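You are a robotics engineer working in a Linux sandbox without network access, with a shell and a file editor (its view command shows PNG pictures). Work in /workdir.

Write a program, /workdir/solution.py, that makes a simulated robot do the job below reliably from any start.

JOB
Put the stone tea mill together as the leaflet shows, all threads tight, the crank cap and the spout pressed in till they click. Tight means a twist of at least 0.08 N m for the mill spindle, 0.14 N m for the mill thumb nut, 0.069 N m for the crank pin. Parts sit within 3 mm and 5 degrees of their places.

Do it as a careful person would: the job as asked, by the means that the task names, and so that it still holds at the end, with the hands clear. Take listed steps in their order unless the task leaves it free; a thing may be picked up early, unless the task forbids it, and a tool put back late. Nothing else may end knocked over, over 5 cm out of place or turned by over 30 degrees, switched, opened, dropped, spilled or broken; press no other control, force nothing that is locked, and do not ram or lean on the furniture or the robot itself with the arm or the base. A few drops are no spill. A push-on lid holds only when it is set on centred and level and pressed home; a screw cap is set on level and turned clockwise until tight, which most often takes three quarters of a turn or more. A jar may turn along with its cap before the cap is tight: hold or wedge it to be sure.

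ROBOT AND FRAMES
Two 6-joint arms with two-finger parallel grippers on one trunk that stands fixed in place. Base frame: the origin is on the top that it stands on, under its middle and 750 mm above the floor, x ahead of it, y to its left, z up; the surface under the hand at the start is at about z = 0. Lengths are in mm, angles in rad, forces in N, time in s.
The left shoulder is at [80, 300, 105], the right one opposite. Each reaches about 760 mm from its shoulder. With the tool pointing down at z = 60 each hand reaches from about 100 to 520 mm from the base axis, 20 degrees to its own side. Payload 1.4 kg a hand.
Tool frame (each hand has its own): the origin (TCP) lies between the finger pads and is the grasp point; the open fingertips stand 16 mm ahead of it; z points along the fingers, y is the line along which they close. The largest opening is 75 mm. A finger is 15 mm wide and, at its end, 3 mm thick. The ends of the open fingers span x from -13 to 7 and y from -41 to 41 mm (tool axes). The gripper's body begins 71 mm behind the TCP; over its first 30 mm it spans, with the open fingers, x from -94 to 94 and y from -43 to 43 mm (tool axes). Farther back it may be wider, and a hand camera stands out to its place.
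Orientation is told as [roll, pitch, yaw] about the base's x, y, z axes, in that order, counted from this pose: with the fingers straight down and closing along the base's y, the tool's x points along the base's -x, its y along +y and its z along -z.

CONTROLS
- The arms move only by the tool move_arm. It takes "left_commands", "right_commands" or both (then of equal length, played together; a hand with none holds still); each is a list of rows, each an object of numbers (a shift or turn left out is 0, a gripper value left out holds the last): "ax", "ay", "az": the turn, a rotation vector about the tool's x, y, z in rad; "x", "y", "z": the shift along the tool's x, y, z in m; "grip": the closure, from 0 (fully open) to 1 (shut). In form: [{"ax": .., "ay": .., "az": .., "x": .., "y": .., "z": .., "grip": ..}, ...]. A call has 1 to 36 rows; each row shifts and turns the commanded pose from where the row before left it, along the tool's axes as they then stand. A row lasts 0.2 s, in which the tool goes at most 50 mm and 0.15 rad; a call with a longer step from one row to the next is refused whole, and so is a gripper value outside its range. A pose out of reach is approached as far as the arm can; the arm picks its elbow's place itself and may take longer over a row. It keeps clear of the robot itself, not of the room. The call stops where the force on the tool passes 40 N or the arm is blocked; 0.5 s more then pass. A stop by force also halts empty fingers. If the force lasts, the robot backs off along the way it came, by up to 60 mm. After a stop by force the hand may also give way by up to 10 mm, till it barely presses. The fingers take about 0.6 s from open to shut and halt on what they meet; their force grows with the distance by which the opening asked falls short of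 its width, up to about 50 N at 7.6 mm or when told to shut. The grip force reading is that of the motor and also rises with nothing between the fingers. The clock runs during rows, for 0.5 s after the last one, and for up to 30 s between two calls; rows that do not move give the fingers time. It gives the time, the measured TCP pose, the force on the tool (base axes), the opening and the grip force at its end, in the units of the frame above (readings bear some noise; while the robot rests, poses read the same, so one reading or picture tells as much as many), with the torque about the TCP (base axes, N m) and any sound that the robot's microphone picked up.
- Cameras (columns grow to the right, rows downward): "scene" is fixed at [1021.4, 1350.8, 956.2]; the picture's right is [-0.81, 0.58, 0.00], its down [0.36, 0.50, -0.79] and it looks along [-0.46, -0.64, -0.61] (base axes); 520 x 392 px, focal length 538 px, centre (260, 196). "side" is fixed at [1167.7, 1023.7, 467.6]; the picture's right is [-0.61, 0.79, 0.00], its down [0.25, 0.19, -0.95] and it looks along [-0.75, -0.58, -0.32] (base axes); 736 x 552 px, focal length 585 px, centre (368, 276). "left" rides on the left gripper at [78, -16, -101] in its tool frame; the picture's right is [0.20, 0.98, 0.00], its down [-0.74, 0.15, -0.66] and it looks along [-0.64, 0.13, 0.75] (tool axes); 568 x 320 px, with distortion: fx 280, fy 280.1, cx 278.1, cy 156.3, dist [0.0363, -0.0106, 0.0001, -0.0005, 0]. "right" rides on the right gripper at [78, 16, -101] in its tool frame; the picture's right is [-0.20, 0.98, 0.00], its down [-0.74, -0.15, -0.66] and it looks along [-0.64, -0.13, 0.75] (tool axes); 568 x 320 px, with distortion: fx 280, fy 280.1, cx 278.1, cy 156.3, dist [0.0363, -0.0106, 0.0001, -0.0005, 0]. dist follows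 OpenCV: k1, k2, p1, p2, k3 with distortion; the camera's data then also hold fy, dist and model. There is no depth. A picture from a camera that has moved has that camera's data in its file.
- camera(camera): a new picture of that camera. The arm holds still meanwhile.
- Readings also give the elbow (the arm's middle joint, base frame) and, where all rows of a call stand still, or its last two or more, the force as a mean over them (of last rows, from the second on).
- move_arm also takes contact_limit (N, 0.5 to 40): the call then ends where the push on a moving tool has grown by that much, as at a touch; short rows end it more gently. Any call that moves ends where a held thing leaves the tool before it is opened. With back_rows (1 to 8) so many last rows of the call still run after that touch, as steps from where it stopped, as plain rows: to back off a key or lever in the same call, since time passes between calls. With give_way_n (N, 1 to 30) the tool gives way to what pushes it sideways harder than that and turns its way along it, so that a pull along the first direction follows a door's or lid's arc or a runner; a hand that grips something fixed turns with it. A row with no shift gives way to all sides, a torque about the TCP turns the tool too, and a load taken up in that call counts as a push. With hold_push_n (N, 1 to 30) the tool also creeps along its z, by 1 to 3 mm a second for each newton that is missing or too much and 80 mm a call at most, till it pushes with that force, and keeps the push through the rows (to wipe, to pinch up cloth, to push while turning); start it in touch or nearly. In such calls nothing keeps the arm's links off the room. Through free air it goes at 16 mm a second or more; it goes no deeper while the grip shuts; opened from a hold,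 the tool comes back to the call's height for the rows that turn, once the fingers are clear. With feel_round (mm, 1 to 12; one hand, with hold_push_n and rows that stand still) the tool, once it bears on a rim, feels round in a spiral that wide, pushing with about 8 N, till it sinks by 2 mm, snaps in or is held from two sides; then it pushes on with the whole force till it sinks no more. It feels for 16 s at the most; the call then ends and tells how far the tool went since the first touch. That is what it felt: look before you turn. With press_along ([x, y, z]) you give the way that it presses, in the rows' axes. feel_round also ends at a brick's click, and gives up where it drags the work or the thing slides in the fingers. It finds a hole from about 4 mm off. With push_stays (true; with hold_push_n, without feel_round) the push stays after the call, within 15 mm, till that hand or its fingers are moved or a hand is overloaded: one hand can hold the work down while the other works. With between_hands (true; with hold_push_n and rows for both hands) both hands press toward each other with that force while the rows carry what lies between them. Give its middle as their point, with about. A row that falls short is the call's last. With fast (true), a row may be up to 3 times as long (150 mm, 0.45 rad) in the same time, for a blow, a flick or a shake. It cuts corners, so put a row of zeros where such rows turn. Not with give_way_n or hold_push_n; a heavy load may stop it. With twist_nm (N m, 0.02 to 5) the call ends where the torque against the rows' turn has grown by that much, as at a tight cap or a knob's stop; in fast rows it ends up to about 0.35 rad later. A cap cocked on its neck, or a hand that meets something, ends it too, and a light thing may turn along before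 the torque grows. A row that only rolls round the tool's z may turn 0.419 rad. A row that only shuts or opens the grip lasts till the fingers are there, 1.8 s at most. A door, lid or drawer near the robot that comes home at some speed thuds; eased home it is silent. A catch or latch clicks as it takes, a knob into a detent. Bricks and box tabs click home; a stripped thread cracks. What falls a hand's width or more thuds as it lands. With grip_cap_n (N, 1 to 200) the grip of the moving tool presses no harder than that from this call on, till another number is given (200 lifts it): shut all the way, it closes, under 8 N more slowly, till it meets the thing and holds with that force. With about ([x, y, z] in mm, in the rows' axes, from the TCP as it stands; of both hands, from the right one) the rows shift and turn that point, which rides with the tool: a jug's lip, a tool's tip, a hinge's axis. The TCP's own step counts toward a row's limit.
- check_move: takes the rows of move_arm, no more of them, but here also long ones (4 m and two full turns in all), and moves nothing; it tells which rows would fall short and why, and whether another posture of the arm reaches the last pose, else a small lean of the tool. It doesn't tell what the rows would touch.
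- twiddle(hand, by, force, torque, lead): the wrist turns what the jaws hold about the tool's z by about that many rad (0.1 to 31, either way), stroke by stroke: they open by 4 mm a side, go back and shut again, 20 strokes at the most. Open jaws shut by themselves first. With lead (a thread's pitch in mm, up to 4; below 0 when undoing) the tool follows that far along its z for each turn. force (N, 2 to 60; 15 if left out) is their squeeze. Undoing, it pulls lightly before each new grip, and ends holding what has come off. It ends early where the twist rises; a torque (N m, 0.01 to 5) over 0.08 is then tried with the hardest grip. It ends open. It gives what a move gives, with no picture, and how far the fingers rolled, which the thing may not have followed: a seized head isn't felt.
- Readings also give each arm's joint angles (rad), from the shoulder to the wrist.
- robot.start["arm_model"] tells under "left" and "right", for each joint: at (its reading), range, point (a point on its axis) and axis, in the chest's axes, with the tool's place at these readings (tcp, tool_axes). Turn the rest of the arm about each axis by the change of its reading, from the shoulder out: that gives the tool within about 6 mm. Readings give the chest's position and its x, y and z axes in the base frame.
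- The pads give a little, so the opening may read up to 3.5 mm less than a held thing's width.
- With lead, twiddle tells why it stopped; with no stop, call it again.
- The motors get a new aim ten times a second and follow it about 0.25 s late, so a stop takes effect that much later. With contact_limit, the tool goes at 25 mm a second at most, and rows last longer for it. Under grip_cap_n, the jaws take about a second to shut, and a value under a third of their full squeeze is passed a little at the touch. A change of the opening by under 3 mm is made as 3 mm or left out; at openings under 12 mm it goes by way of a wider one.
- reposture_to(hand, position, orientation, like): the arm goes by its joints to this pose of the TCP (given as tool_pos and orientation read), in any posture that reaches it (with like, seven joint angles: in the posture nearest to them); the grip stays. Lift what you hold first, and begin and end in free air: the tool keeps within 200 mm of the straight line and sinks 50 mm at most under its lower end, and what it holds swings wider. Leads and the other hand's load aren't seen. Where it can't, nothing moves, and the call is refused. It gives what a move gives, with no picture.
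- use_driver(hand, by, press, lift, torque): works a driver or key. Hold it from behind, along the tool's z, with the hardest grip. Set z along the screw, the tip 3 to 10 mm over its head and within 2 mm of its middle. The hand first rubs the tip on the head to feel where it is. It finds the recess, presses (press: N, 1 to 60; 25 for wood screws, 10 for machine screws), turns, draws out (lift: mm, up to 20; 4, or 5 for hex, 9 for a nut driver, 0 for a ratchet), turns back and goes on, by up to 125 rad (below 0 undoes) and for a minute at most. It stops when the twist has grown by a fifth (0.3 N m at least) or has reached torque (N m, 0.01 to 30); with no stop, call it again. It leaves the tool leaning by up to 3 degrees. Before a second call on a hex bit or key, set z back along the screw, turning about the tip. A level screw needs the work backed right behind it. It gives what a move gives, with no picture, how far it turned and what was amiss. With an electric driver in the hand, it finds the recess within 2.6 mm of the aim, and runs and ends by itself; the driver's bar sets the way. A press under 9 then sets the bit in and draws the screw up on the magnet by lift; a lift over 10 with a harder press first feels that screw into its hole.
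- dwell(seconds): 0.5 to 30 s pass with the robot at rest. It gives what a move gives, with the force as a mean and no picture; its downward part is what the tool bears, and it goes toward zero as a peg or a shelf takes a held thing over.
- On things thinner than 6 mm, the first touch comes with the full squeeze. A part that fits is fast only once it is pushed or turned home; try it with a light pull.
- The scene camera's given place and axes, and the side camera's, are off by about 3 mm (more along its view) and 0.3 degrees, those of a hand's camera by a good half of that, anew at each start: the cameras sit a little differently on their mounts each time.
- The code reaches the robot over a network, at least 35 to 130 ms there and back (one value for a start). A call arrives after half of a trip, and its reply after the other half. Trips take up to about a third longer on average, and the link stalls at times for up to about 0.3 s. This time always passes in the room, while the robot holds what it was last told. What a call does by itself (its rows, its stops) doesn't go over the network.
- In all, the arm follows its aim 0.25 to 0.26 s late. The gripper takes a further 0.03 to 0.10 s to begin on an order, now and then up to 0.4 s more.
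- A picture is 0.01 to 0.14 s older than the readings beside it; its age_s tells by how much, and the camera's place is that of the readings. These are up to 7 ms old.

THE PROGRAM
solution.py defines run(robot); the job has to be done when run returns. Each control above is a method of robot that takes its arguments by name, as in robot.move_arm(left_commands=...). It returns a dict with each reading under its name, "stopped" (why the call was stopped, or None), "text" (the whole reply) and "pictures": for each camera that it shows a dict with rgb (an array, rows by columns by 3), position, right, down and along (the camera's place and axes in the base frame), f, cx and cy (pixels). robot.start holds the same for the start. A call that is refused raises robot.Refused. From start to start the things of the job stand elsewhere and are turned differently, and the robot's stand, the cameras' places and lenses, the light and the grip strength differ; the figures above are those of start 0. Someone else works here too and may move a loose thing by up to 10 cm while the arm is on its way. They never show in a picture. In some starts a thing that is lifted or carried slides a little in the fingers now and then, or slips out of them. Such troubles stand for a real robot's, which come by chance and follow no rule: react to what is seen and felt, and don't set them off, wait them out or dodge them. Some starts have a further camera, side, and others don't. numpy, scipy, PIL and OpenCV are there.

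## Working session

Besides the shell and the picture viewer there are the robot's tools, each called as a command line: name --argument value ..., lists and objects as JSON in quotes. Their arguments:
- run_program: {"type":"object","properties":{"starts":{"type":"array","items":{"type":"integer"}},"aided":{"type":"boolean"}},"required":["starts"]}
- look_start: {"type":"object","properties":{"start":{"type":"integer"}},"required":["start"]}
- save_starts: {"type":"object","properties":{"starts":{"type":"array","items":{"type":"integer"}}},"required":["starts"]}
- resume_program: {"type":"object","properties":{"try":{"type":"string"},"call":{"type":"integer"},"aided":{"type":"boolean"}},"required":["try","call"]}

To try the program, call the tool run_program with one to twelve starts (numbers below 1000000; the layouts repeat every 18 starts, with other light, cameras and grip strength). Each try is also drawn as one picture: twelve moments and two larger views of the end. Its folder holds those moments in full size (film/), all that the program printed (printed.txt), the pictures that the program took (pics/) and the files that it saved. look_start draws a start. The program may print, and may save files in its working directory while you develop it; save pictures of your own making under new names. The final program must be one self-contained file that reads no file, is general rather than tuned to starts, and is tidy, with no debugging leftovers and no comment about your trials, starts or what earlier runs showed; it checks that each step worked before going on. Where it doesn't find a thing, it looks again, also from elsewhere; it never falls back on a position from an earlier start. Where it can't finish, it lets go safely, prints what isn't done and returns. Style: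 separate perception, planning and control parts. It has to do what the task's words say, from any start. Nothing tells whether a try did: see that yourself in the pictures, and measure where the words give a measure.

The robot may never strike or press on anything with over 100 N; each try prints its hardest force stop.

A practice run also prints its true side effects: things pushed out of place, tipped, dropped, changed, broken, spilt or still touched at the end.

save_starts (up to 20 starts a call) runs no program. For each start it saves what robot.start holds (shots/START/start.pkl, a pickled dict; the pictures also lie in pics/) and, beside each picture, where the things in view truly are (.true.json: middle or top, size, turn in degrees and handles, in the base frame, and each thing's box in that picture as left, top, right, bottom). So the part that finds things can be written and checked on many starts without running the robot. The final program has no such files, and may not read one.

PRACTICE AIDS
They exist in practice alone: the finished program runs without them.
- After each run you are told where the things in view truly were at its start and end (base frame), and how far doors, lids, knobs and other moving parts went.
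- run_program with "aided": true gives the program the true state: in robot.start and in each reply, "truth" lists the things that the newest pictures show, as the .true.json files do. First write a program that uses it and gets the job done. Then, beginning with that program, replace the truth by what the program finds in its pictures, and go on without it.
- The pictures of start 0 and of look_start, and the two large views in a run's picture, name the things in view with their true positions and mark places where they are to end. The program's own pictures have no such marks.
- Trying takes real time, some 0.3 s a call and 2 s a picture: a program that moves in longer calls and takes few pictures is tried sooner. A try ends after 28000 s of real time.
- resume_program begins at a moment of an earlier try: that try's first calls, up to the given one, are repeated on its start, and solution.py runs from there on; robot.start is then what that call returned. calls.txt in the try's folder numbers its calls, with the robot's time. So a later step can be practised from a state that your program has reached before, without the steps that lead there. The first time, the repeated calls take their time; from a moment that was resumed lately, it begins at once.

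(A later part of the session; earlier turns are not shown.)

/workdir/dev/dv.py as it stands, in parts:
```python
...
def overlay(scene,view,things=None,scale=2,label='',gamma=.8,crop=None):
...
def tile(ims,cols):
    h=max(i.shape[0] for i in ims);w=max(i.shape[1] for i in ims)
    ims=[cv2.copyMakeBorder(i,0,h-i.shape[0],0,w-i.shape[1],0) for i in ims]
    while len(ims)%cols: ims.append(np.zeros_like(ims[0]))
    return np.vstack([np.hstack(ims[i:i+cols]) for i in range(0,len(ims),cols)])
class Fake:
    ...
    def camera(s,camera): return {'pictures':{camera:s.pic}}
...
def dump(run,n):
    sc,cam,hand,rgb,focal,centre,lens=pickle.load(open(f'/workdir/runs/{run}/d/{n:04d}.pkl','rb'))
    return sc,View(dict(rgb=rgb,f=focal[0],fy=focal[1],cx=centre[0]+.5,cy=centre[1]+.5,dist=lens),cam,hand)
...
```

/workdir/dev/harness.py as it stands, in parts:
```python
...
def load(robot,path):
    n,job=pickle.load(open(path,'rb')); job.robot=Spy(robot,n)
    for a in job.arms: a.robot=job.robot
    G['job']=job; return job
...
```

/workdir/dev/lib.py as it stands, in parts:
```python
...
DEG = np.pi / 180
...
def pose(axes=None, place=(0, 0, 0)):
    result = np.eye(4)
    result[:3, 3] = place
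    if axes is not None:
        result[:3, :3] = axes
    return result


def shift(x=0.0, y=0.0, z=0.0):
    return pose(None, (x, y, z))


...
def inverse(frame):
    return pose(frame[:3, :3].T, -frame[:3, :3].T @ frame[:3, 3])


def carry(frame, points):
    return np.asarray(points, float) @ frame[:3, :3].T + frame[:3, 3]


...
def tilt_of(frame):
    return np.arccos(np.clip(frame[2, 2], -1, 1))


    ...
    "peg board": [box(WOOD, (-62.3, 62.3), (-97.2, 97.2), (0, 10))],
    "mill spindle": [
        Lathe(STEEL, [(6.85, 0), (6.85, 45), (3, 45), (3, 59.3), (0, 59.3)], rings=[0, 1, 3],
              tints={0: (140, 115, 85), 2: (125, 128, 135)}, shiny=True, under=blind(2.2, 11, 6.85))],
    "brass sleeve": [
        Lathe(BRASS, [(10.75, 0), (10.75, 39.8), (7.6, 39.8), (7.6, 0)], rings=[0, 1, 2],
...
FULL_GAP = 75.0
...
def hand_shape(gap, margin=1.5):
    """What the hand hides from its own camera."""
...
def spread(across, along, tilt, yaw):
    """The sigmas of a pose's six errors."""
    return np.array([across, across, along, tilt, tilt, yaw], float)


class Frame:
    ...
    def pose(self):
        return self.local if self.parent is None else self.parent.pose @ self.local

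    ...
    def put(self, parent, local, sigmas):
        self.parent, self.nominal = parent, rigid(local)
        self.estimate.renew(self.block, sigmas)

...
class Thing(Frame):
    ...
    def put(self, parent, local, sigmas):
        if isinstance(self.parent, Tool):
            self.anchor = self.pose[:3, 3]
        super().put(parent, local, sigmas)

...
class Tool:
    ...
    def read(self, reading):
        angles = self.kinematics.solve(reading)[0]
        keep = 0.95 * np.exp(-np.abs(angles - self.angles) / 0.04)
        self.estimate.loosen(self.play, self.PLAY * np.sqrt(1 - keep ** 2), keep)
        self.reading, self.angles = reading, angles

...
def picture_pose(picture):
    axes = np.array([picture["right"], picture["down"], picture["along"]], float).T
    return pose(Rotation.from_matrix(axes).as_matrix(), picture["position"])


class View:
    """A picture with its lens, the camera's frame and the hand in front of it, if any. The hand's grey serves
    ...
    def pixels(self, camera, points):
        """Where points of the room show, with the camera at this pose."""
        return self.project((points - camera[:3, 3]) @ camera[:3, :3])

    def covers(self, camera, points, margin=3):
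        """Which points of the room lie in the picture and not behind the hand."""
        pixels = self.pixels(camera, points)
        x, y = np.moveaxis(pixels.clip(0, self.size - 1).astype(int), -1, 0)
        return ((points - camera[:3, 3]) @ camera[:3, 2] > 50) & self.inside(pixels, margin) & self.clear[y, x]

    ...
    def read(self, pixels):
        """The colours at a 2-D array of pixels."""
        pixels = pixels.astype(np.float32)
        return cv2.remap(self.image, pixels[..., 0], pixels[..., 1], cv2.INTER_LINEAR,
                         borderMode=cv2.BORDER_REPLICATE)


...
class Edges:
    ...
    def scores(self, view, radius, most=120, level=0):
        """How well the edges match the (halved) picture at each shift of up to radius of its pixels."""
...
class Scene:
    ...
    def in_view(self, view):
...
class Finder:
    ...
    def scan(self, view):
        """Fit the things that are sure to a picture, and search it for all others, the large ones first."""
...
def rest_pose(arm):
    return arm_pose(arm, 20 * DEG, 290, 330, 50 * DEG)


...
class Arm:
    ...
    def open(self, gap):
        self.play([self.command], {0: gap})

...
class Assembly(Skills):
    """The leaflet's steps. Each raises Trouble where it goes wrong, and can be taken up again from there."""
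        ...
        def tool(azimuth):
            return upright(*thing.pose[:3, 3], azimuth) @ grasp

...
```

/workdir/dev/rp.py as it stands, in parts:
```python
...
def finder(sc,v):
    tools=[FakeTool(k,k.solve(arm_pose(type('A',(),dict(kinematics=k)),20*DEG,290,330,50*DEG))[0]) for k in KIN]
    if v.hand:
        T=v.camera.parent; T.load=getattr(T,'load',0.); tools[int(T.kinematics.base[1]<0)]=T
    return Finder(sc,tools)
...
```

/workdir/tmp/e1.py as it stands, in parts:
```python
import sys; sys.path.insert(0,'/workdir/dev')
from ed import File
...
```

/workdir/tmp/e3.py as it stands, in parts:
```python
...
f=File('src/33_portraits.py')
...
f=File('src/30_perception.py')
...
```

```bash
cd /workdir; cat > dev/offline.py <<'E'
"""replay the pictures of an unlogged run through the perception"""
from dv import *
def picture(run,name):
    p=json.load(open(f'/workdir/runs/{run}/pics/{name}.json')); p['rgb']=np.ascontiguousarray(cv2.imread(f'/workdir/runs/{run}/pics/{name}.png')[:,:,::-1]); return p
def names(run): return sorted((os.path.basename(f)[:-4] for f in glob.glob(f'/workdir/runs/{run}/pics/*.png')),key=nat)
class Off:
    def __init__(s,run,k):
        s.run=run; r=Fake(k); s.r=r
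        s.job=job=Assembly(r)
        for a in job.arms:
            p=picture(run,'000_'+a.side); a.lens=View(p,a.camera,hand_shape(FULL_GAP))
        job.overhead.put(None,picture_pose(picture(run,'000_scene')),spread(3,5,.005,.005))
    def view(s,name,gap=75.):
        p=picture(s.run,name); side=name.split('_')[1]; job=s.job
        if side=='scene': return View(p,job.overhead)
        a=job.arms[side=='right']; a.tool.read(picture_pose(p)@inverse(a.mount)); return View(p,a.camera,hand_shape(gap))
    def rest(s):
        for a in s.job.arms: a.tool.read(rest_pose(a))
def state(job,only=None):
    F=job.finder
    return ' '.join('%s%s%s'%(t.name.split()[-1],'-?!'[0 if t.lost else t.trust],'' if t.lost else '%.2f(%.0f,%.0f,%.0f;%.0f)'%(F.scores.get(t,0),*carry(t.pose,t.middle),tilt_of(t.pose)/DEG)) for t in job.scene.things.values() if (t.name in only if only else not(t.parent and t.trust==2)))
E
ls shots | tr '\n' ' '; ls runs/031_start116/pics/*.png | xargs -n1 basename | tr '\n' ' ' | sed 's/.png//g'
```

```text
0 1 10 11 12 13 14 15 16 17 2 3 4 5 6 7 8 84 88 9 90 000_left 000_right 000_scene 000_side 004_scene 008_left 015_right 021_left 028_right 034_left 041_right 043_right 052_right 061_right 065_right 069_right 073_right 077_scene 080_left 084_left 088_left 092_left 096_left 100_left 104_left 110_right 114_right 118_right 121_right 125_right 131_left 134_left 138_left 142_left 146_left 152_right 156_right 159_right 163_right 166_scene 169_left 172_left 176_left 181_right 185_right 190_left 194_left 197_left 201_left 206_right 210_right 213_right 216_right 222_left 228_right 234_left 241_right 243_right 248_right 252_right 256_right 259_right 262_right 266_scene 269_left 272_left 277_right 281_right 284_right 287_right 293_left 296_left 299_left 302_left 306_left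 311_right 314_right 320_left 323_left 326_left 330_left 335_right 338_right 341_right 345_right 347_right 355_right 358_right 361_right 365_right 370_left 374_left 379_right 382_right 385_right 389_scene 392_left 395_left 398_left 401_left 404_left 408_left 413_right 416_right 419_right 422_right 428_left 431_left 434_left 437_left 442_right 447_left 453_right 458_left 462_left 465_left 468_left 472_left 475_scene 478_left 481_left 484_left 487_left 490_left 495_right 499_right 502_right 505_right 510_left 513_left 516_left 522_right 527_left 530_left 535_right 538_right 541_right 547_left 550_left 556_right 558_right 566_right 569_right 572_right 575_right 579_scene 582_left 585_left 590_right 593_right 596_right 601_left 604_left 608_left 611_left 614_left 619_right 624_left 627_left 630_left 634_left 639_right 642_right 645_right 649_right 
```

save_starts --starts '[116]'

```text
shots/116: start.pkl, pics/000_scene.true.json, pics/000_right.true.json, pics/000_left.true.json, pics/000_side.true.json
```

```bash
cd /workdir; cat > tmp/o1.py <<'E'
import sys; sys.path.insert(0,'/workdir/dev')
from offline import *
run='031_start116'; O=Off(run,116); job=O.job; N=names(run)
job.finder.scan(O.view('000_scene')); O.rest()
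for n in ['004_scene','008_left','015_right','021_left','028_right','034_left']:
    job.finder.scan(O.view(n)); print(n,state(job))
    O.rest()
sp=job.scene['mill spindle']
sp.anchor=sp.pose[:3,3]; sp.put(None,shift(310,-20,0),np.zeros(6)); sp.trust=0; sp.anchor=np.array([312.,-30,140]); sp.haunts=[(job.mill,shift(z=100))]+sp.haunts
pickle.dump((O,),open('tmp/o116.pkl','wb'))
ims=[]
for n in N[N.index('061_right'):N.index('061_right')+28]:
    t0=time.time(); v=O.view(n); job.finder.scan(v); print(n,state(job,['mill spindle','brass sleeve']),'%.0fs'%(time.time()-t0),flush=True)
    cv2.imwrite(f'tmp/o_{n}.jpg',overlay(job.scene,v,job.scene.in_view(v),label=n,scale=1.5))
    O.rest()
E
timeout 570 python3 tmp/o1.py
```

```text
004_scene base!0.91(304,-137,55;0) board!1.00(265,82,5;0) stone?0.94(200,-368,23;0) hopper?0.66(482,-285,25;0) lid?0.98(426,-378,17;0) bowl?0.78(204,253,17;0) sieve?0.53(292,211,9;0) spout?0.72(164,-216,9;0) cup?0.49(112,13,74;0) leaflet!0.89(689,-125,135;0) cup?1.01(215,408,74;0)
008_left base!0.91(303,-140,55;0) board!1.00(263,79,5;0) stone?0.94(200,-371,23;0) hopper?0.66(481,-287,25;0) lid?0.98(426,-380,17;0) bowl?0.78(202,250,17;0) sieve?0.53(290,208,9;0) spout!0.86(164,-219,9;0) cup- leaflet!0.89(688,-126,135;0) cup?1.01(212,405,74;0)
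015_right base!0.91(301,-140,55;0) board!1.00(262,79,5;0) stone?0.94(198,-371,23;0) hopper!0.85(480,-287,25;0) lid!0.95(425,-380,17;0) bowl?0.78(201,250,17;0) sieve?0.53(289,208,9;0) spout!0.86(162,-219,9;0) cup- leaflet!0.89(687,-126,135;0) cup?1.01(211,406,74;0)
021_left base!0.91(299,-141,55;0) board!1.00(259,79,5;0) stone?0.94(196,-372,23;0) hopper!0.85(478,-287,25;0) lid!0.95(423,-381,17;0) bowl!1.02(197,253,17;0) sieve!0.84(285,210,9;0) spout!0.86(160,-219,9;0) cup- leaflet!0.89(685,-126,135;0) cup?1.01(208,405,74;0)
028_right base!0.91(298,-141,55;0) board!1.00(258,79,5;0) stone!1.04(195,-372,23;0) hopper!0.85(478,-287,25;0) lid!0.95(422,-381,17;0) bowl!1.02(196,253,17;0) sieve!0.84(285,210,9;0) spout!0.86(159,-219,9;0) cup- leaflet!0.89(684,-126,135;0) cup?1.01(208,405,74;0)
034_left base!0.91(298,-141,55;0) board!1.00(258,79,5;0) stone!1.04(195,-372,23;0) hopper!0.85(477,-287,25;0) lid!0.95(422,-381,17;0) bowl!1.02(196,253,17;0) sieve!0.84(285,210,9;0) spout!0.86(159,-219,9;0) cup!1.02(212,653,74;0) leaflet!0.89(684,-126,135;0) cup!1.04(202,413,74;0)
061_right spindle?0.63(366,-122,84;90) sleeve!0.00(320,36,30;0) 12s
065_right spindle?0.70(271,-38,82;90) sleeve!0.00(320,36,30;0) 11s
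069_right spindle?0.63(338,-157,82;90) sleeve!0.00(320,36,30;0) 11s
073_right spindle?0.61(358,-136,84;90) sleeve!0.00(319,36,30;0) 8s
077_scene spindle?0.61(358,-136,84;90) sleeve!0.00(319,36,30;0) 1s
080_left spindle?0.61(358,-136,84;90) sleeve!0.00(319,36,30;0) 11s
084_left spindle?0.61(359,-136,84;90) sleeve!0.00(319,36,30;0) 11s
088_left spindle?0.61(366,-119,84;90) sleeve!0.00(319,36,30;0) 7s
092_left spindle?0.69(345,-151,81;90) sleeve!0.00(319,36,30;0) 9s
096_left spindle?0.69(345,-151,81;90) sleeve!0.00(319,36,30;0) 17s
100_left spindle?0.69(345,-151,81;90) sleeve!0.00(319,36,30;0) 7s
104_left spindle?0.69(345,-151,81;90) sleeve!0.00(319,36,30;0) 15s
110_right spindle- sleeve!0.00(319,36,30;0) 14s
114_right spindle?0.72(271,-37,82;90) sleeve!0.00(319,36,30;0) 15s
118_right spindle- sleeve!0.00(319,36,30;0) 7s
121_right spindle- sleeve!0.00(319,36,30;0) 12s
125_right spindle- sleeve!0.00(319,36,30;0) 8s
131_left spindle- sleeve!0.00(319,36,30;0) 6s
134_left spindle?0.57(367,-99,81;90) sleeve!0.00(319,36,30;0) 11s
138_left spindle?0.57(367,-99,81;90) sleeve!0.00(319,36,30;0) 11s
142_left spindle?0.57(367,-99,81;90) sleeve!0.00(319,36,30;0) 8s
146_left spindle?0.52(366,-113,81;90) sleeve!0.00(319,36,30;0) 15s
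152_right spindle?0.64(361,-128,88;114) sleeve!0.00(319,36,30;0) 14s
156_right spindle?0.57(370,-97,86;90) sleeve!0.00(319,36,30;0) 7s
159_right spindle?0.66(364,-122,84;90) sleeve!0.00(319,36,30;0) 14s
163_right spindle?0.63(365,-121,86;90) sleeve!0.00(319,36,30;0) 11s
166_scene spindle?0.67(258,28,40;0) sleeve!0.00(319,36,30;0) 2s
169_left spindle?0.67(258,28,40;0) sleeve!0.00(319,36,30;0) 13s
```

```bash
cd /workdir; cat > tmp/o2.py <<'E'
import sys; sys.path.insert(0,'/workdir/dev')
from offline import *
run='031_start116'; O,=pickle.load(open('tmp/o116.pkl','rb')); job=O.job; N=names(run)
P=np.array([331.,53,40]); ims=[]
for n in N[N.index('061_right'):]:
    v=O.view(n); C=v.camera.pose
    if v.covers(C,P[None])[0]:
        d=np.linalg.norm(C[:3,3]-P); u=v.pixels(C,P).astype(int)
        if d<330:
            print(n,int(d),end='; ')
            im=cv2.copyMakeBorder(np.ascontiguousarray(v.rgb[:,:,::-1]),60,60,60,60,0)[u[1]:u[1]+120,u[0]:u[0]+120]
            im=cv2.resize(im,None,fx=2,fy=2,interpolation=cv2.INTER_CUBIC); cv2.putText(im,n,(4,16),0,.5,(0,255,255),1); ims.append(im)
cv2.imwrite('tmp/s.jpg',tile(ims[:30],6))
E
python3 tmp/o2.py
```

```text
243_right 314; 370_left 228; 649_right 326; 
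```

View /workdir/tmp/s.jpg

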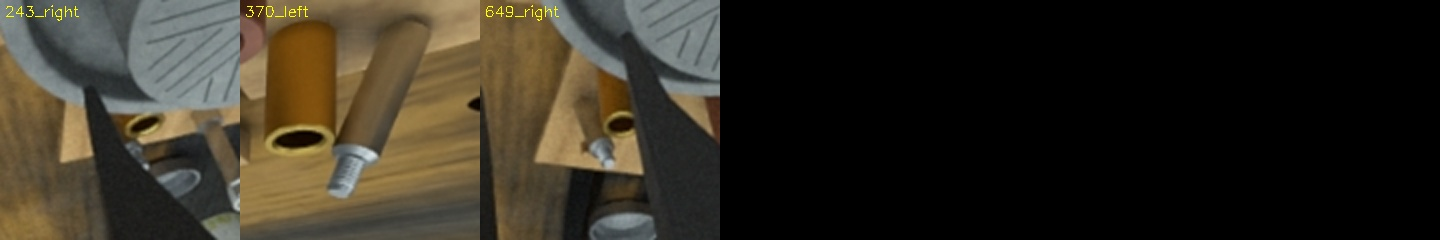

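```bash
cd /workdir; cat src/40_planning.py
```

```text
# ======================================================================================================
# Planning
# ======================================================================================================

@dataclass(frozen=True)
class Step:
    """One step of the leaflet. The heights clear, mouth and rest count from the part's seat."""

    name: str
    host: str           # what the part goes on
    seat: tuple         # its place in the host's frame
    width: float        # across the fingers
    tip: float          # the fingertips stay so far above its foot
    clear: float        # from this height it comes straight down
    mouth: float        # here the close fit begins
    rest: float = 0.0   # here it stops when only set on
    force: float = 35.0
    prepare: str = ""   # what is done before it is fetched
    finish: str = ""    # what is done once it is set on
    weight: float = 0.0
    out: float = 0.0    # it comes down so far out from the mill's axis, and is then pushed in
    snug: bool = False  # it falls off unless it is pressed on while held


STEPS = (
    Step("mill spindle", "mill base", (0, 0, 100), 13.7, 18, 30, 10.2, 6, 45, finish="screw"),
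    Step("brass sleeve", "mill spindle", (0, 0, 0), 21.5, 16, 72, 45),
    Step("runner stone", "mill spindle", (0, 0, 0), 42.6, 33, 72, 40, force=200, finish="align", weight=5.9),
    Step("mill thumb nut", "mill spindle", (0, 0, 47.5), 26, 2.5, 31, 11.8, 6.5, 35, finish="screw"),
    Step("crank pin", "crank", (-80.6, 0, 26), 11.8, 28, 28, 9, 6, 38, finish="screw"),
    Step("crank grip", "crank pin", (0, 0, 12.3), 23.6, 20, 66, 44),
    Step("crank cap", "crank pin", (0, 0, 56.8), 19.6, 3, 28, 8.3, 1, 200, finish="press", snug=True),
    Step("copper hopper", "runner stone", (0, 0, 31.6), 60, 29, 45, 14.5, force=25, prepare="align"),
    Step("hopper lid", "copper hopper", (0, 0, 43.3), 19.6, 18, 25, 7, force=25),
    Step("powder bowl", "mill base", (124, 0, 12), 58, 17, 64, 5.5, force=30, prepare="swing"),
    Step("powder sieve", "powder bowl", (0, 0, 27.5), 58, 7.5, 25, 6, force=25),
    Step(SPOUT, "mill base", (81.3, 0, 65.3), 22, 1.5, 24, 14.3, 1, 30, "swing", "press", out=2.5),
)
RUNNER, LID, BOWL, SIEVE, LAST = STEPS[2], *STEPS[8:]

PAD, TIP = np.array([-2.5, 0.0, 6.0]), np.array([1.0, 0.0, 15.2])
POLE = [(12 - 0.3 * z, 0, z, 36) for z in range(120, 650, 45)]
LEANS = np.arange(-25, 56, 10) * DEG
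AZIMUTHS = np.arange(-180, 180, 15) * DEG
LEAST_ROOM, LEAST_MARGIN, BARRED = 3.0, 0.05, 15.0
WIDE, NARROW = 24.0, 14.0  # by how much the open fingers stand wider than a part
PIVOT, CORNER = shift(x=-85), np.array([150.0, 82.0, 7.0])


def hold(tip, lean):
    """The tool's pose in a part's frame, leaning over from -x, with the fingertips at the height tip."""
    height = tip + 9.2 * np.cos(lean) + (8.8 if lean > 0 else 1.8) * abs(np.sin(lean))
    return pose(turn((0, -lean, 0)) @ DOWN, (0, 0, height)) @ shift(*-PAD)


def spins(angles):
    return np.array([upright(yaw=angle) for angle in angles])


def pointing(ways):
    """The tool's poses with its shut fingertips on the origin, for each azimuth, lean and lean to the side."""
    return np.array([upright(yaw=azimuth) @ pose(turn((side, 0, 0)) @ turn((0, -lean, 0)) @ DOWN) @ shift(*-TIP)
                     for azimuth, lean, side in ways])


def opening(width, play=WIDE):
    return min(width + play, FULL_GAP)


def arm_pose(arm, heading, radius, height, lean):
    """A tool's pose in the plane of the arm; the heading counts away from the robot's middle."""
    side = np.sign(arm.kinematics.base[1])
    return upright(*arm.kinematics.base, 0, side * heading) @ pose(turn((0, -lean, 0)) @ DOWN, (radius, 0, height))


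def rest_pose(arm):
    return arm_pose(arm, 20 * DEG, 290, 330, 50 * DEG)


def lookouts(arm):
    """Poses high over the table from which the hand's camera looks down."""
    poses = []
    for place in ((230, 250, 22 * DEG), (280, 280, 30 * DEG), (280, 340, 42 * DEG), (280, 400, 55 * DEG),
                  (350, 400, 55 * DEG)):
        angles = arm.kinematics.solve(arm_pose(arm, 0, *place))[0]
        for wrist in itertools.product((-45, -25, 0, 25, 45), (-105, -80, -50, 0, 50, 80, 105)):
            poses.append(arm.kinematics.forward(angles + np.r_[0, 0, 0, 0, wrist] * DEG)[0])
    base = shift(*arm.kinematics.base)
    headings = spins(np.arange(-75, 76, 15) * DEG)[:, None]
    return (base @ headings @ inverse(base) @ np.array(poses)).reshape(-1, 4, 4)


def table_points(arms, step=30):
    """Points spread over the table where an arm reaches."""
    x, y = np.mgrid[-20:700:step, -950:951:step].reshape(2, -1)
    radius = np.min([np.hypot(x - arm.kinematics.base[0], y - arm.kinematics.base[1]) for arm in arms], 0)
    return np.c_[x, y, 0 * x + 20.0][(radius > 100) & (radius < 620) & (np.hypot(x, y) > 80)]


class Room:
    """What one arm has to keep clear of while the other rests. What it carries counts as part of the hand."""

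    def __init__(self, scene, arm, other, ignore=()):
        self.arm = arm
        things = [thing for thing in scene.known if thing not in ignore]
        self.load = [carry(inverse(arm.pose) @ thing.pose, thing.corners) for thing in things
                     if thing.rides_on(arm.tool)]
        self.solids = [(thing.shape, inverse(thing.pose), carry(thing.pose, thing.middle), thing.size)
                       for thing in things if not thing.rides_on(arm.tool)]
        self.feet = [(shape, shift(*-place), place + 50 * UP, 130)
                     for shape, place in robot_feet(one.kinematics.base for one in (arm, other))]
        hand, parked = hand_spheres(FULL_GAP, other.mount), rest_pose(other)
        hand = hand[hand[:, 3] > 10]
        links = other.kinematics.spheres(other.kinematics.solve(parked[None])[0])[0] + (0, 0, 0, 6)
        self.robot = np.vstack([POLE, links, np.c_[carry(parked, hand[:, :3]), hand[:, 3] + 10], (*parked[:3, 3], 60)])

    @staticmethod
    def _keep_off(free, points, radii, solids):
        """Lessen the room round each sphere to what the solids leave it."""
        for shape, to_local, middle, size in solids:
            near = np.nonzero(((points - middle) ** 2).sum(-1) < (size + radii + 30) ** 2)
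            if len(near[0]):
                local = carry(to_local, points[near])
                free[near] = np.minimum(free[near], np.min([s.distance(local) for s in shape], 0) - radii[near[1]])

    def judge(self, tools, gap, carried=False):
        """For each pose: the room left round hand and arm (mm), and the joints' margin (rad)."""
        angles, margin = self.arm.tool.angles_for(tools)
        room, reached = np.zeros(len(tools)), np.flatnonzero(margin > -0.1)
        hand = hand_spheres(gap, self.arm.mount)
        hand = np.vstack([hand] + [np.c_[corners, np.zeros(len(corners))] for corners in self.load * carried])
        points = hand[:, :3] @ tools[reached, :3, :3].transpose(0, 2, 1) + tools[reached, None, :3, 3]
        links = self.arm.kinematics.spheres(angles[reached])
        points, radii = np.concatenate([points, links[..., :3]], 1), np.r_[hand[:, 3], np.full(links.shape[1], 50.0)]
        free, own = points[..., 2] - radii, slice(len(hand))
        self._keep_off(free, points, radii, self.solids)
        self._keep_off(free[:, own], points[:, own], radii[own], self.feet)
        upper_arm = links[:, None, :3] - (0, 0, 0, 8)
        for spheres, bulk in ((self.robot, radii > 10), (upper_arm, np.flatnonzero(radii[own] > 10))):
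            apart = np.linalg.norm(points[:, bulk, None] - spheres[..., :3], axis=-1) - spheres[..., 3]
            free[:, bulk] = np.minimum(free[:, bulk], apart.min(-1) - radii[bulk])
        room[reached] = free.min(1)
        return room, margin

    def cost(self, tools, gap, offsets, pressing=False):
        """How awkward each pose is, together with those that lie by the offsets above it and behind it. A hand
        that presses needs play in the wrist, which bends under the load. To graze something is a last resort."""
        shape, tools = tools.shape[:-2], tools.reshape(-1, 4, 4)
        cost, fit = np.full(len(tools), np.inf), np.arange(len(tools))
        least = np.full((2, len(tools)), np.inf)
        for rise, back in offsets:
            judged = self.judge(shift(z=rise) @ tools[fit] @ shift(z=-back), gap)
            least[:, fit] = np.minimum(least[:, fit], judged)
            fit = np.flatnonzero((least[0] >= -1) & (least[1] >= LEAST_MARGIN))
        angles, (room, margin) = self.arm.tool.angles_for(tools[fit])[0], least[:, fit]
        cost[fit] = (4 / room.clip(LEAST_ROOM, 20)) ** 2 + (0.07 / margin) ** 2 + 0.15 * angles[:, 5] ** 2
        cost[fit] += (room < LEAST_ROOM) * (BARRED + 4 * (LEAST_ROOM - room))
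        cost[fit] += 8 * pressing * np.maximum(angles[:, 3] + 0.35 - self.arm.kinematics.high[3], 0)
        for failed, penalty in self.arm.failures:
            alike = (tools[:, :3, :3] * failed[:3, :3]).sum((1, 2)) > 1 + 2 * np.cos(20 * DEG)
            cost += penalty * (alike & (np.linalg.norm(tools[:, :3, 3] - failed[:3, 3], axis=1) < 40))
        return cost.reshape(shape)

    def route(self, start, goal, gap):
        """Ways through the joints' space between two poses, the best first, each as the true poses to pass."""
        ways = []
        for stops in itertools.product([start], self._exits(start, gap), self._exits(goal, gap), [goal]):
            angles = self.arm.tool.angles_for(np.array(stops))[0]
            ways.append((np.abs(np.diff(angles, axis=0)).max(1).sum(), stops, angles))
        tight = []
        for _, stops, angles in sorted(ways, key=lambda way: way[0]):
            tools = np.array([self.arm.kinematics.forward(a + share * (b - a))[0] for a, b in zip(angles, angles[1:])
                              for share in np.linspace(0, 1, 2 + int(np.abs(b - a).max() / 0.05))])
            drift = (start - tools[0], goal - tools[-1])
            tools += drift[0] + np.linspace(0, 1, len(tools))[:, None, None] * (drift[1] - drift[0])
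            room = self.judge(tools, gap, carried=True)[0]
            from_ends = [np.linalg.norm(tools[:, :3, 3] - tools[end, :3, 3], axis=1) for end in (0, -1)]
            wanted = np.minimum(25, np.minimum(room[0] + 0.3 * from_ends[0], room[-1] + 0.3 * from_ends[1]) - 3)
            shortfall = (wanted - room).max()
            if shortfall <= 0:
                yield stops[1:]
            elif room.min() >= min(room[0] - 1, room[-1] - 1, 8):
                tight.append((shortfall, stops[1:]))
        yield from (stops for _, stops in sorted(tight, key=lambda way: way[0]))

    def backed(self, tool, most):
        """The pose drawn back along the fingers, as far as the arm reaches."""
        options = np.array([tool @ shift(z=-back) for back in np.linspace(most, 10, 7)])
        return options[np.argmax(np.r_[self.arm.tool.angles_for(options[:-1])[1] > LEAST_MARGIN, True])]

    def _exits(self, tool, gap):
        """Poses by which to leave or to come to a pose: higher ones, tipped outward as far as the arm needs."""
        outward = unit(np.r_[tool[:2, 3] - self.arm.kinematics.base, 0])
        exits = [tool]
        for rise, out in itertools.product((70, 150, 250), (0, -100, 70)):
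            place = tool[:3, 3] + rise * UP + out * outward
            options = np.array([pose(turn(np.cross(outward, UP) * tip) @ tool[:3, :3], place)
                                for tip in np.arange(0, 0.9, 0.1)])
            room, margin = self.judge(options, gap)
            exits += list(options[(margin > LEAST_MARGIN) & (room > 10)][:1])
        return exits


@dataclass
class Transfer:
    """One carry of a part: the arm, the tool's pose in the part's frame, the part's width across the fingers,
    their opening, and where the part is put down on the way (None: it goes straight to its seat)."""

    cost: float
    arm: "Arm"
    grasp: np.ndarray
    width: float
    gap: float
    stop: np.ndarray = None


class Planner:
    TAKE = ((0, 0), (0, 25), (0, 50), (30, 0))

    def __init__(self, scene, arms, finder):
        self.scene, self.arms, self.finder, self.mill = scene, arms, finder, scene["mill base"]

    def room(self, arm, *ignore):
        other, = (one for one in self.arms if one is not arm)
        return Room(self.scene, arm, other, ignore)

    def viewpoint(self, points, worths, seen, detail, active):
        """The arm and the pose whose picture adds most to how well (0 to 1) the points have been seen, and how
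        well it shows each. detail is the wanted number of pixels to a millimetre."""
        options, floor = [], 0 if self.scene["leaflet"].trust == Thing.SURE else 320
        for arm in self.arms:
            tools = lookouts(arm)
            room, margin = self.room(arm).judge(tools, FULL_GAP, carried=True)
            tools = tools[(room > 35) & (margin > 0.1) & (tools[:, 2, 3] > floor)]
            if not len(tools):
                continue
            cameras = tools @ arm.mount
            quality = np.array([arm.lens.sharpness(camera, points) for camera in cameras]).clip(0, detail) / detail
            way = np.abs(arm.tool.angles_for(tools)[0] - arm.tool.angles).max(1) + 4 * (active not in (arm, None))
            effort = 1 + way / 12 + sum(penalty * (np.linalg.norm(tools[:, :3, 3] - failed[:3, 3], axis=1) < 130)
                                        for failed, penalty in arm.failures) / 3
            for k in np.argsort(-np.maximum(quality - seen, 0) @ worths / effort)[:12]:
                shown = quality[k] * self.scene.open_to(cameras[k, :3, 3], points)
                options.append((np.maximum(shown - seen, 0) @ worths / effort[k], arm, tools[k], shown))
        if not options:
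            raise Stuck("no arm has room to look round")
        return max(options, key=lambda option: option[0])[1:]

    def close_up(self, places, active):
        """The arm and the pose from which to see the first of some things well, and the others if possible.
        Each is given with the pose at which it is looked for."""
        clouds = [carry(frame, thing.outline) for thing, frame in places]
        worths = np.concatenate([np.full(len(cloud), (0.25 if number else 1) / len(cloud))
                                 for number, cloud in enumerate(clouds)])
        return self.viewpoint(np.vstack(clouds), worths, 0, 1.4, active)[:2]

    def seat(self, step):
        place = self.scene[step.host].pose @ shift(*step.seat)
        return upright(*place[:3, 3], yaw_of(self.mill.pose))

    def _favour(self, arm):
        """The arm on the far side from the mill is less welcome."""
        return 0.5 * (arm.kinematics.base[1] * self.mill.pose[1, 3] < 0)

    @staticmethod
    def _holds(step):
        """The tool's poses in a part's frame, and their demerits."""
        if step.name != SPOUT:
            return np.array([hold(step.tip, lean) for lean in LEANS]), (LEANS - 20 * DEG) ** 2
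        ways = list(itertools.product((-15, 0, 17, 22, 27), (0, np.pi), np.arange(-35, 36, 5) * DEG))
< truncated lines 271-295 >
...lf._landing_costs(self.room(arm), step, inverse(self.scene[step.name].local)[None])[0]
        costs += 0.15 * np.abs(AZIMUTHS) if step is RUNNER else 0
        return self._landings(step)[costs.argmin()] if costs.min() < BARRED else None

    def transfer(self, step):
        """The best next carry of a part. The fingers open less wide where they have no room otherwise."""
        options = []
        for play in (WIDE, NARROW):
            options += (self._rightings if self.scene[step.name].fallen else self._deliveries)(step, play)
            if any(option.cost < 8 for option in options):
                break
        if not any(np.isfinite(option.cost) for option in options):
            raise Stuck(f"no arm can bring the {step.name} to its place")
        return min(options, key=lambda option: option.cost)

    def _deliveries(self, step, play):
        """Carries that take a standing part to its seat or, failing that, to a spot from where there is one."""
        thing, gap = self.scene[step.name], opening(step.width, play)
        holds, demerits = self._holds(step)
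        turns, doubts = self._turns(step)
        rooms = [self.room(arm, thing) for arm in self.arms]
        takes = np.array([room.cost(thing.pose @ turns @ holds[:, None], gap, self.TAKE) for room in rooms])
        sets = np.array([self._landing_costs(room, step, holds) + self._favour(room.arm) for room in rooms])
        takes, sets = takes + demerits[:, None] + doubts, sets + demerits[:, None]
        total = takes[..., None] + sets[:, :, None]
        if step is RUNNER:
            total += 0.15 * np.abs(wrap(AZIMUTHS[:, None] - AZIMUTHS))
        a, h, t, _ = np.unravel_index(total.argmin(), total.shape)
        yield Transfer(total.min(), self.arms[a], turns[t] @ holds[h], step.width, gap)
        if total.min() > sets.min() + 2.5:
            yield from itertools.islice(self._relays(step, gap, rooms, turns, takes, sets.min(2)), 6)

    def free_spots(self, thing):
        """Places on the table with room for a thing, those nearest to the mill and not cramped first."""
        spots = table_points(self.arms, 35) * (1, 1, 0)
        radius = np.min([np.linalg.norm(spots[:, :2] - arm.kinematics.base, axis=1) for arm in self.arms], 0)
        spots = spots[(radius > 170) & (radius < 430) & (spots[:, 0] > 120) & self.finder.firm(spots)]
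        others = [other for other in self.scene.known
                  if other not in self.scene.family(thing) and not other.rides_on(Tool)]
        room = np.min([other.distance(spots + 10 * UP) for other in others], 0) - thing.size
        demerits = np.linalg.norm(spots - self.mill.pose[:3, 3], axis=1) + 25 * np.maximum(25 - room, 0)
        return spots[np.argsort(demerits)][room[np.argsort(demerits)] > 8]

    def _relays(self, step, gap, rooms, turns, takes, sets):
        """Carries that leave a part on the table, placed so that a second one reaches its seat."""
        holds, firsts = self._holds(step)[0], takes.min(2)
        useful = np.isfinite(firsts) & (firsts <= np.sort(firsts, None)[:16].max())
        useful |= np.isfinite(sets) & (sets <= np.sort(sets, None)[:6].max())
        for spot in self.free_spots(self.scene[step.name]) if np.isfinite(firsts.min() + sets.min()) else ():
            stops = shift(*spot) @ spins(AZIMUTHS)
            costs = np.full((*useful.shape, len(stops)), np.inf)
            for room, cost, some in zip(rooms, costs, useful):
                cost[some] = room.cost(stops @ holds[some][:, None], gap, self.TAKE)
            second = (costs + sets[..., None]).min((0, 1))
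            total = firsts[..., None] + costs + (second if step.name == SPOUT else second.min())
            a, h, s = np.unravel_index(total.argmin(), total.shape)
            if np.isfinite(total.min()):
                arm, spin = self.arms[a], turns[takes[a, h].argmin()]
                yield Transfer(total.min() + 1, arm, spin @ holds[h], step.width, gap, stops[s] @ inverse(spin))

    @staticmethod
    def _stands(thing):
        """The poses over the origin in which a fallen part may be let go, to end a quarter turn nearer to standing,
        and their demerits. A squat part drops the last bit."""
        tip, drops = turn_vector(thing.rest[:3, :3]), (0, 5, 10) if thing.name == SPOUT else (0, 2, 5)
        if thing.rest[2, 2] < -0.5:
            ends = [(way * (90 + short) * DEG, short / 20) for short in (0, 10, 20) for way in (1, -1)]
        else:
            steady = np.arctan2(np.abs(thing.corners[thing.corners[:, 2] < 1, 1]).max(), thing.middle[2])
            ends = [(share * steady, 6 * share ** 2) for share in (0, 0.25, 0.5)]
        return (np.array([shift(z=drop) @ laid(thing.corners, end * unit(tip)) for end, _ in ends for drop in drops]),
                np.array([demerit + drop / thing.size * 2 for _, demerit in ends for drop in drops]))

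    @staticmethod
    def _grips(thing, gap, points, yaws, sides):
        """The tool's poses in a fallen part's frame, and their demerits: round each of some points of it, with
        the fingers closing at each yaw, and tipped to each side as far as both still reach down to the point."""
        grasps, demerits = [], []
        for point, yaw, side, lean in itertools.product(carry(thing.rest, points), yaws, sides, range(-35, 51, 10)):
            tip = max(point[2] - 10, 1 + gap / 2 * abs(np.sin(side)))
            if tip < max(point[2] - 3, 1.5):
                grasps.append(upright(*point, yaw) @ nudge([0, 0, 0, side, 0, 0]) @ shift(z=-point[2])
                              @ hold(tip, lean * DEG))
                demerits.append(8 * abs(side) + 3 * abs(np.sin(2 * yaw)) * thing.turns(thing.rest))
        return inverse(thing.rest) @ np.array(grasps), np.array(demerits)

    def _fetching_grips(self, step, play):
        """All the ways to take hold of a fallen part, by its width across the fingers."""
        thing, sides = self.scene[step.name], np.arange(-20, 21, 10) * DEG
        length, breadth = 2 * thing.middle[2], step.width
        points = [(0, 0, z) for z in step.tip + np.array([5, 12, -4, 19]) if 6 < z <= length - 1]
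        if step.name == SPOUT:
            length, breadth, _ = np.ptp(carry(thing.rest, thing.corners), axis=0)
            points = [(x, 0, 9) for x in (0, -15, 10)]
        ways = [(step.width, points[:1], AZIMUTHS, [0])]
        if thing.turns(thing.rest):
            askew = (-40, -20, 0, 20, 40) if thing.size < 20 else (-20, 0, 20)
            yaws = np.add.outer((0, 180), askew).ravel() * DEG
            ways = [(breadth, points, yaws, sides), (length, [thing.middle], [-np.pi / 2, np.pi / 2], sides)]
        for width, *way in ways:
            yield width, *self._grips(thing, opening(width, play), *way)

    def _rightings(self, step, play):
        """Carries in which the hand rolls a fallen part about the line along which the fingers close, and others
        that only fetch it to where that can be done."""
        thing, spots = self.scene[step.name], self.free_spots(self.scene[step.name])[:24:4]
        width, point, yaw = (65, (0, 0, 4), np.pi / 2) if step.name == SPOUT else (step.width, (0, 0, step.tip + 12), 0)
        grasps = self._grips(thing, 0, [point], (yaw, yaw + np.pi), [0])[0]
        turns, (stands, demerits) = spins([0] if thing.turns(thing.rest) else AZIMUTHS), self._stands(thing)
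        places = np.array([shift(*spot) @ spins(AZIMUTHS) for spot in spots]).reshape(-1, 1, 4, 4)
        stops, lays, onward = (places @ stands).reshape(-1, 4, 4), places @ thing.rest, np.inf
        costs = {arm: partial(self.room(arm, thing).cost, offsets=self.TAKE) for arm in self.arms if len(spots)}
        for arm, cost in costs.items():
            gap = opening(width, play)
            ups = np.array([(cost(places @ stands @ grasp, gap) + demerits).ravel() for grasp in grasps])
            onward = np.minimum(onward, (cost(lays @ grasps, gap) + ups.min(1)).min(1))
            for take, grasp, up in zip(cost(thing.pose @ turns @ grasps[:, None], gap), grasps, ups):
                spin = turns[take.argmin()]
                yield Transfer(take.min() + up.min(), arm, spin @ grasp, width, gap, stops[up.argmin()] @ inverse(spin))
        for (width, grasps, demerits), arm in itertools.product(self._fetching_grips(step, play), costs):
            gap = opening(width, play)
            takes = costs[arm](thing.pose @ grasps, gap) + demerits + 3
            for k in np.argsort(takes)[:min(np.isfinite(takes).sum(), 10)]:
                total = takes[k] + costs[arm](lays[:, 0] @ grasps[k], gap) + onward
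                yield Transfer(total.min(), arm, grasps[k], width, gap, lays[total.argmin(), 0])

    def put_aside(self, step, arm):
        """A pose on the table, or a little over it, to which the arm can bring the part that it holds."""
        thing, room = self.scene[step.name], self.room(arm)
        as_held = laid(thing.corners, turn_vector(thing.pose[:3, :3]))
        for rest, drop, spot in itertools.product([*thing.rests, as_held], (0, 5, 12), self.free_spots(thing)):
            stops = shift(*spot + drop * UP) @ spins(AZIMUTHS) @ rest
            costs = room.cost(stops @ inverse(thing.local), opening(arm.gap), self.TAKE)
            if costs.min() < BARRED:
                return stops[costs.argmin()]
        raise Stuck(f"there is no room to put the {thing.name} down")

    def poke(self, step):
        """The arm and the pose in which its shut fingertips stand on top of a part that is to be pressed in.
        On the spout they lie across both walls."""
        thing, options = self.scene[step.name], []
        point, azimuths = (0, 0, 16), AZIMUTHS
        if step.name == SPOUT:
            point, azimuths = (-3, 0, 12), np.array([-110, -100, -90, -80, -70, 70, 80, 90, 100, 110]) * DEG
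        ways = list(itertools.product(azimuths, np.arange(5, 41, 5) * DEG, np.arange(-30, 31, 10) * DEG))
        demerits = np.array([3 * (lean - 20 * DEG) ** 2 + 3 * side ** 2 for _, lean, side in ways])
        tools = shift(*point) @ pointing(ways)
        for arm in self.arms:
            costs = self.room(arm, thing).cost(self.seat(step) @ tools, 0, ((4, 0), (20, 0), (20, 25)), True) + demerits
            options.append((costs.min() + self._favour(arm), arm, tools[costs.argmin()]))
        cost, arm, tool = min(options, key=lambda option: option[0])
        if not np.isfinite(cost):
            raise Stuck(f"no arm can press on the {thing.name}")
        return arm, tool

    @contextmanager
    def _swung(self, angle):
        """Suppose the mill turned about its back."""
        before = self.scene.state
        self.mill.loosen(np.zeros(6), self.mill.local @ PIVOT, np.r_[0, 0, 0, 0, 0, angle])
        yield
        self.scene.state = before

    def swing(self):
        """By how much the mill has to be turned for a hand to bring the spout to its seat with ease."""
        scene, mill, options = self.scene, self.mill, [(np.inf, 0.0)]
        holds, demerits = self._holds(LAST)
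        for angle in np.arange(-45, 46, 3) * DEG:
            with self._swung(angle):
                others = [thing for thing in scene.found if not thing.parent and thing is not mill]
                gaps = np.array([min(one.distance(carry(another.pose, another.outline)).min()
                                     for one, another in itertools.permutations((mill, other))) for other in others])
                for step in (BOWL, SIEVE):
                    scene[step.name].put(scene[step.host], shift(*step.seat), np.zeros(6))
                cost = min((self._landing_costs(self.room(arm, scene[SPOUT]), LAST, holds)[:, 0] + demerits).min()
                           for arm in self.arms)
            if abs(angle) > DEG:
                cost += 1.5 + 4 * abs(angle) + 0.1 * np.maximum(15 - gaps, 0).sum()
            options += [(cost, angle)] * bool(np.isfinite(cost))
        return min(options)[1]

    def shove(self, angle):
        """The arm that turns the mill by this angle with its shut fingers, and the tool's pose in the mill's
        frame, with the fingertips against the board's side near its front. They should meet it first, or the
        fingers would ride up its edge."""
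        ways = np.array(list(itertools.product(np.arange(-180, 180, 7.5), range(-5, 61, 5), range(-40, 41, 5)))) * DEG
        tools, way = pointing(ways), np.sign(angle)
        hand = hand_spheres(0, self.arms[0].mount)
        points = hand[hand[:, 3] <= 0, :3] @ tools[:, :3, :3].transpose(0, 2, 1) + tools[:, None, :3, 3]
        low, high = (np.where((points[..., 2] > a) & (points[..., 2] < b), way * points[..., 1], -99).max(1)
                     for a, b in ((-9, 4), (8, 20)))
        awkward = (ways[:, 1] - 15 * DEG) ** 2 + ways[:, 2] ** 2 + 2 * np.maximum(high - low + 1, 0)
        choices = list(itertools.product(np.flatnonzero(high < low + 1.5), (0, 25, 50)))
        demerits = np.array([awkward[k] + back / 30 for k, back in choices])
        tools = np.array([shift(CORNER[0] - back, -way * (CORNER[1] + low[k]), CORNER[2]) @ tools[k]
                          for k, back in choices])
        options = []
        for arm in self.arms:
            near = shift(y=-16 * way) @ tools
            costs = demerits + self.room(arm).cost(self.mill.pose @ near, 0, ((0, 0), (20, 0), (20, 30)), True)
            for share in (0.5, 1):
                with self._swung(share * angle):
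                    costs += self.room(arm).cost(self.mill.pose @ near, 0, ((0, 0), (20, 0)), True)
            options.append((costs.min(), arm, tools[costs.argmin()]))
        cost, arm, tool = min(options, key=lambda option: option[0])
        if not np.isfinite(cost):
            raise Stuck("no arm can turn the mill")
        return arm, tool

    def strokes(self, step):
        """The best way to turn a seated part: the arm, the lean, and the least and greatest azimuth."""
        thing, options = self.scene[step.name], []
        for arm in self.arms:
            room, place = self.room(arm, thing), thing.pose[:3, 3]
            x, y = place[:2] - arm.kinematics.base
            azimuths = np.arctan2(y, x) + np.arange(-95, 96, 5) * DEG
            for lean in np.arange(10, 51, 5) * DEG:
                tools = shift(*place) @ spins(azimuths) @ hold(step.tip, lean)
                fit = room.cost(tools, step.width + 18, ((0, 0), (-step.rest / 2, 0), (8, 0))) < BARRED
                fit &= np.isfinite(room.cost(tools[[len(tools) // 2]], step.width + 18, ((0, 35),)))
                ends = np.flatnonzero(np.diff(np.r_[0, fit, 0])).reshape(-1, 2)
                bias = -1.4 * self._favour(arm) - 2 * lean
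                options += [(azimuths[b - 1] - azimuths[a] + bias, arm, lean, azimuths[a + 1], azimuths[b - 2])
                            for a, b in ends if b - a > 8]
        if not options:
            raise Stuck(f"no arm can turn the {step.name}")
        return max(options, key=lambda option: option[0])[1:]
```

```bash
cd /workdir; cat dev/drops.py; ls runs | sed 's/_start.*//' | sort | uniq -c | tail -8 | tr '\n' ' '; for d in runs/02[7-9]_*; do echo $d $(ls $d/pics | grep 'scene.png' | tr '\n' ' '); done; du -sh runs; df -h . | tail -1
```

```text
import sys; sys.path.insert(0,'/workdir/dev')
from harness import *
import harness
BY={s.name.split()[-1]:s for s in STEPS}
ORDER='nut nut cap cap spout grip pin sleeve spout spindle hopper lid'.split()
AT={'mill spindle':(0,0,100),'brass sleeve':(0,0,100),'mill thumb nut':(0,0,147.5),'crank pin':(-80.6,0,126),'crank grip':(-80.6,0,138),'crank cap':(-80.6,0,183),'copper hopper':(0,0,131.6),'hopper lid':(0,0,175),SPOUT:(60,0,130)}
class Done(Exception): pass
def tr(job,name,tag='TRUTH'):
    t=job.robot.truth.get(name); th=job.scene[name]
    log(tag,name.split()[-1],'call',job.robot.n,t and (t['centre'],t.get('yaw')),'est',f1(carry(th.pose,th.middle),0),'tilt %.0f trust %d'%(tilt_of(th.pose)/DEG,th.trust),show=tag=='END')
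def run(robot):
    job=fresh(robot); k=start_number(); rng=np.random.default_rng(k); job.PATIENCE=7; todo=[0]
    job.planner.seat=lambda st: upright(*carry(job.mill.pose,AT[st.name]),yaw_of(job.mill.pose)+(st.name==SPOUT)*G.get('yaw',0))
    def set_on(st,arm,landing):
        th=job.scene[st.name]; th.haunts=[h for h in th.haunts if h[0].name=='peg board']
        if not todo[0]:
            job.put_down(st,arm,job.planner.put_aside(st,arm)); raise Done()
        todo[0]-=1; goal=job.planner.seat(st)@shift(z=st.clear)@landing@inverse(th.local); arm.resync()
        for stops in job.planner.room(arm).route(arm.pose,goal,arm.gap):
            c=arm.joint_path(stops,26); row=int(min(rng.integers(1,8),len(c)-3)); row=max(row,0)
            arm.attempt(c[:row+4],{row:min(arm.gap+10,75)}); arm.close(st.force); log('DROPPED',st.name,'row',row,'call',job.robot.n,show=True)
            raise Trouble('dropped')
        raise Blocked('no way')
    job.set_on=set_on
    bring=job.bring
    def bring2(st): tr(job,st.name); return bring(st)
    job.bring=bring2
    with suppress(Trouble): job.finder.scan(View(robot.start["pictures"]["scene"], job.overhead))
    begin(job)
    s=(k*5)%len(ORDER) if k%2 else 0; order=ORDER[s:]+ORDER[:s]
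    for n,g in itertools.groupby(order):
        if job.robot.n>520: break
        st=replace(BY[n],prepare=''); G['step']=st; todo[0]=len(list(g)); log('=====',n)
        if n=='spout':
            G['yaw']=min((min(job.planner._landing_costs(job.planner.room(a),st,job.planner._holds(st)[0]).min() for a in job.arms),y) for y in np.arange(0,6.2,.785) if G.update(yaw=y) is None)[1]
        try: r=harness._fit(job,st); log('FAILED',n,r,show=True)
        except Done: pass
        tr(job,st.name,'END')
        job.leave()
      1 023       1 024       1 025      12 026       3 028      12 029      12 030      12 031 runs/028_start84 000_scene.png 004_scene.png
runs/028_start88 000_scene.png 004_scene.png
runs/028_start90 000_scene.png 004_scene.png
runs/029_start0 000_scene.png 004_scene.png 123_scene.png 187_scene.png 268_scene.png 359_scene.png 386_scene.png 485_scene.png 556_scene.png
runs/029_start1 000_scene.png 004_scene.png 218_scene.png 267_scene.png 342_scene.png 382_scene.png 473_scene.png 520_scene.png
runs/029_start11 000_scene.png 004_scene.png 527_scene.png 592_scene.png
runs/029_start12 000_scene.png 004_scene.png 213_scene.png 250_scene.png 270_scene.png 299_scene.png 320_scene.png 327_scene.png 531_scene.png
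runs/029_start13 000_scene.png 004_scene.png 235_scene.png 275_scene.png 359_scene.png 404_scene.png 474_scene.png
runs/029_start2 000_scene.png 004_scene.png 260_scene.png 415_scene.png 448_scene.png 536_scene.png
runs/029_start3 000_scene.png 004_scene.png 108_scene.png 345_scene.png 441_scene.png 507_scene.png 577_scene.png 646_scene.png
runs/029_start4 000_scene.png 004_scene.png 083_scene.png 154_scene.png 232_scene.png 309_scene.png 402_scene.png 468_scene.png 520_scene.png
runs/029_start5 000_scene.png 004_scene.png 077_scene.png 142_scene.png 205_scene.png 268_scene.png 330_scene.png 409_scene.png
runs/029_start7 000_scene.png 004_scene.png 242_scene.png 392_scene.png 428_scene.png 485_scene.png
runs/029_start8 000_scene.png 004_scene.png 066_scene.png 172_scene.png 235_scene.png 284_scene.png 594_scene.png
runs/029_start9 000_scene.png 004_scene.png 346_scene.png 404_scene.png 478_scene.png
14G	runs
/dev/vda        252G   17G   66G  20% /
```

```bash
cd /workdir; cat > tmp/c1.py <<'E'
import cv2,numpy as np,sys
P='runs/031_start116/pics/'
a,b=(cv2.imread(P+n+'.png').astype(np.float32) for n in('004_scene','077_scene'))
d=cv2.GaussianBlur(np.sqrt(b+10)-np.sqrt(a+10),(0,0),.8)
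m=np.linalg.norm(d,axis=2); print(np.percentile(m,[50,90,99,99.9]),m.max())
im=np.hstack([b,np.clip(m*80,0,255)[...,None].repeat(3,2)]).astype(np.uint8)
cv2.imwrite('tmp/s.jpg',cv2.resize(im,None,fx=1.5,fy=1.5))
E
python3 tmp/c1.py
```

```text
[0.12370245 0.35761158 4.26433668 9.20191464] 12.33829
```

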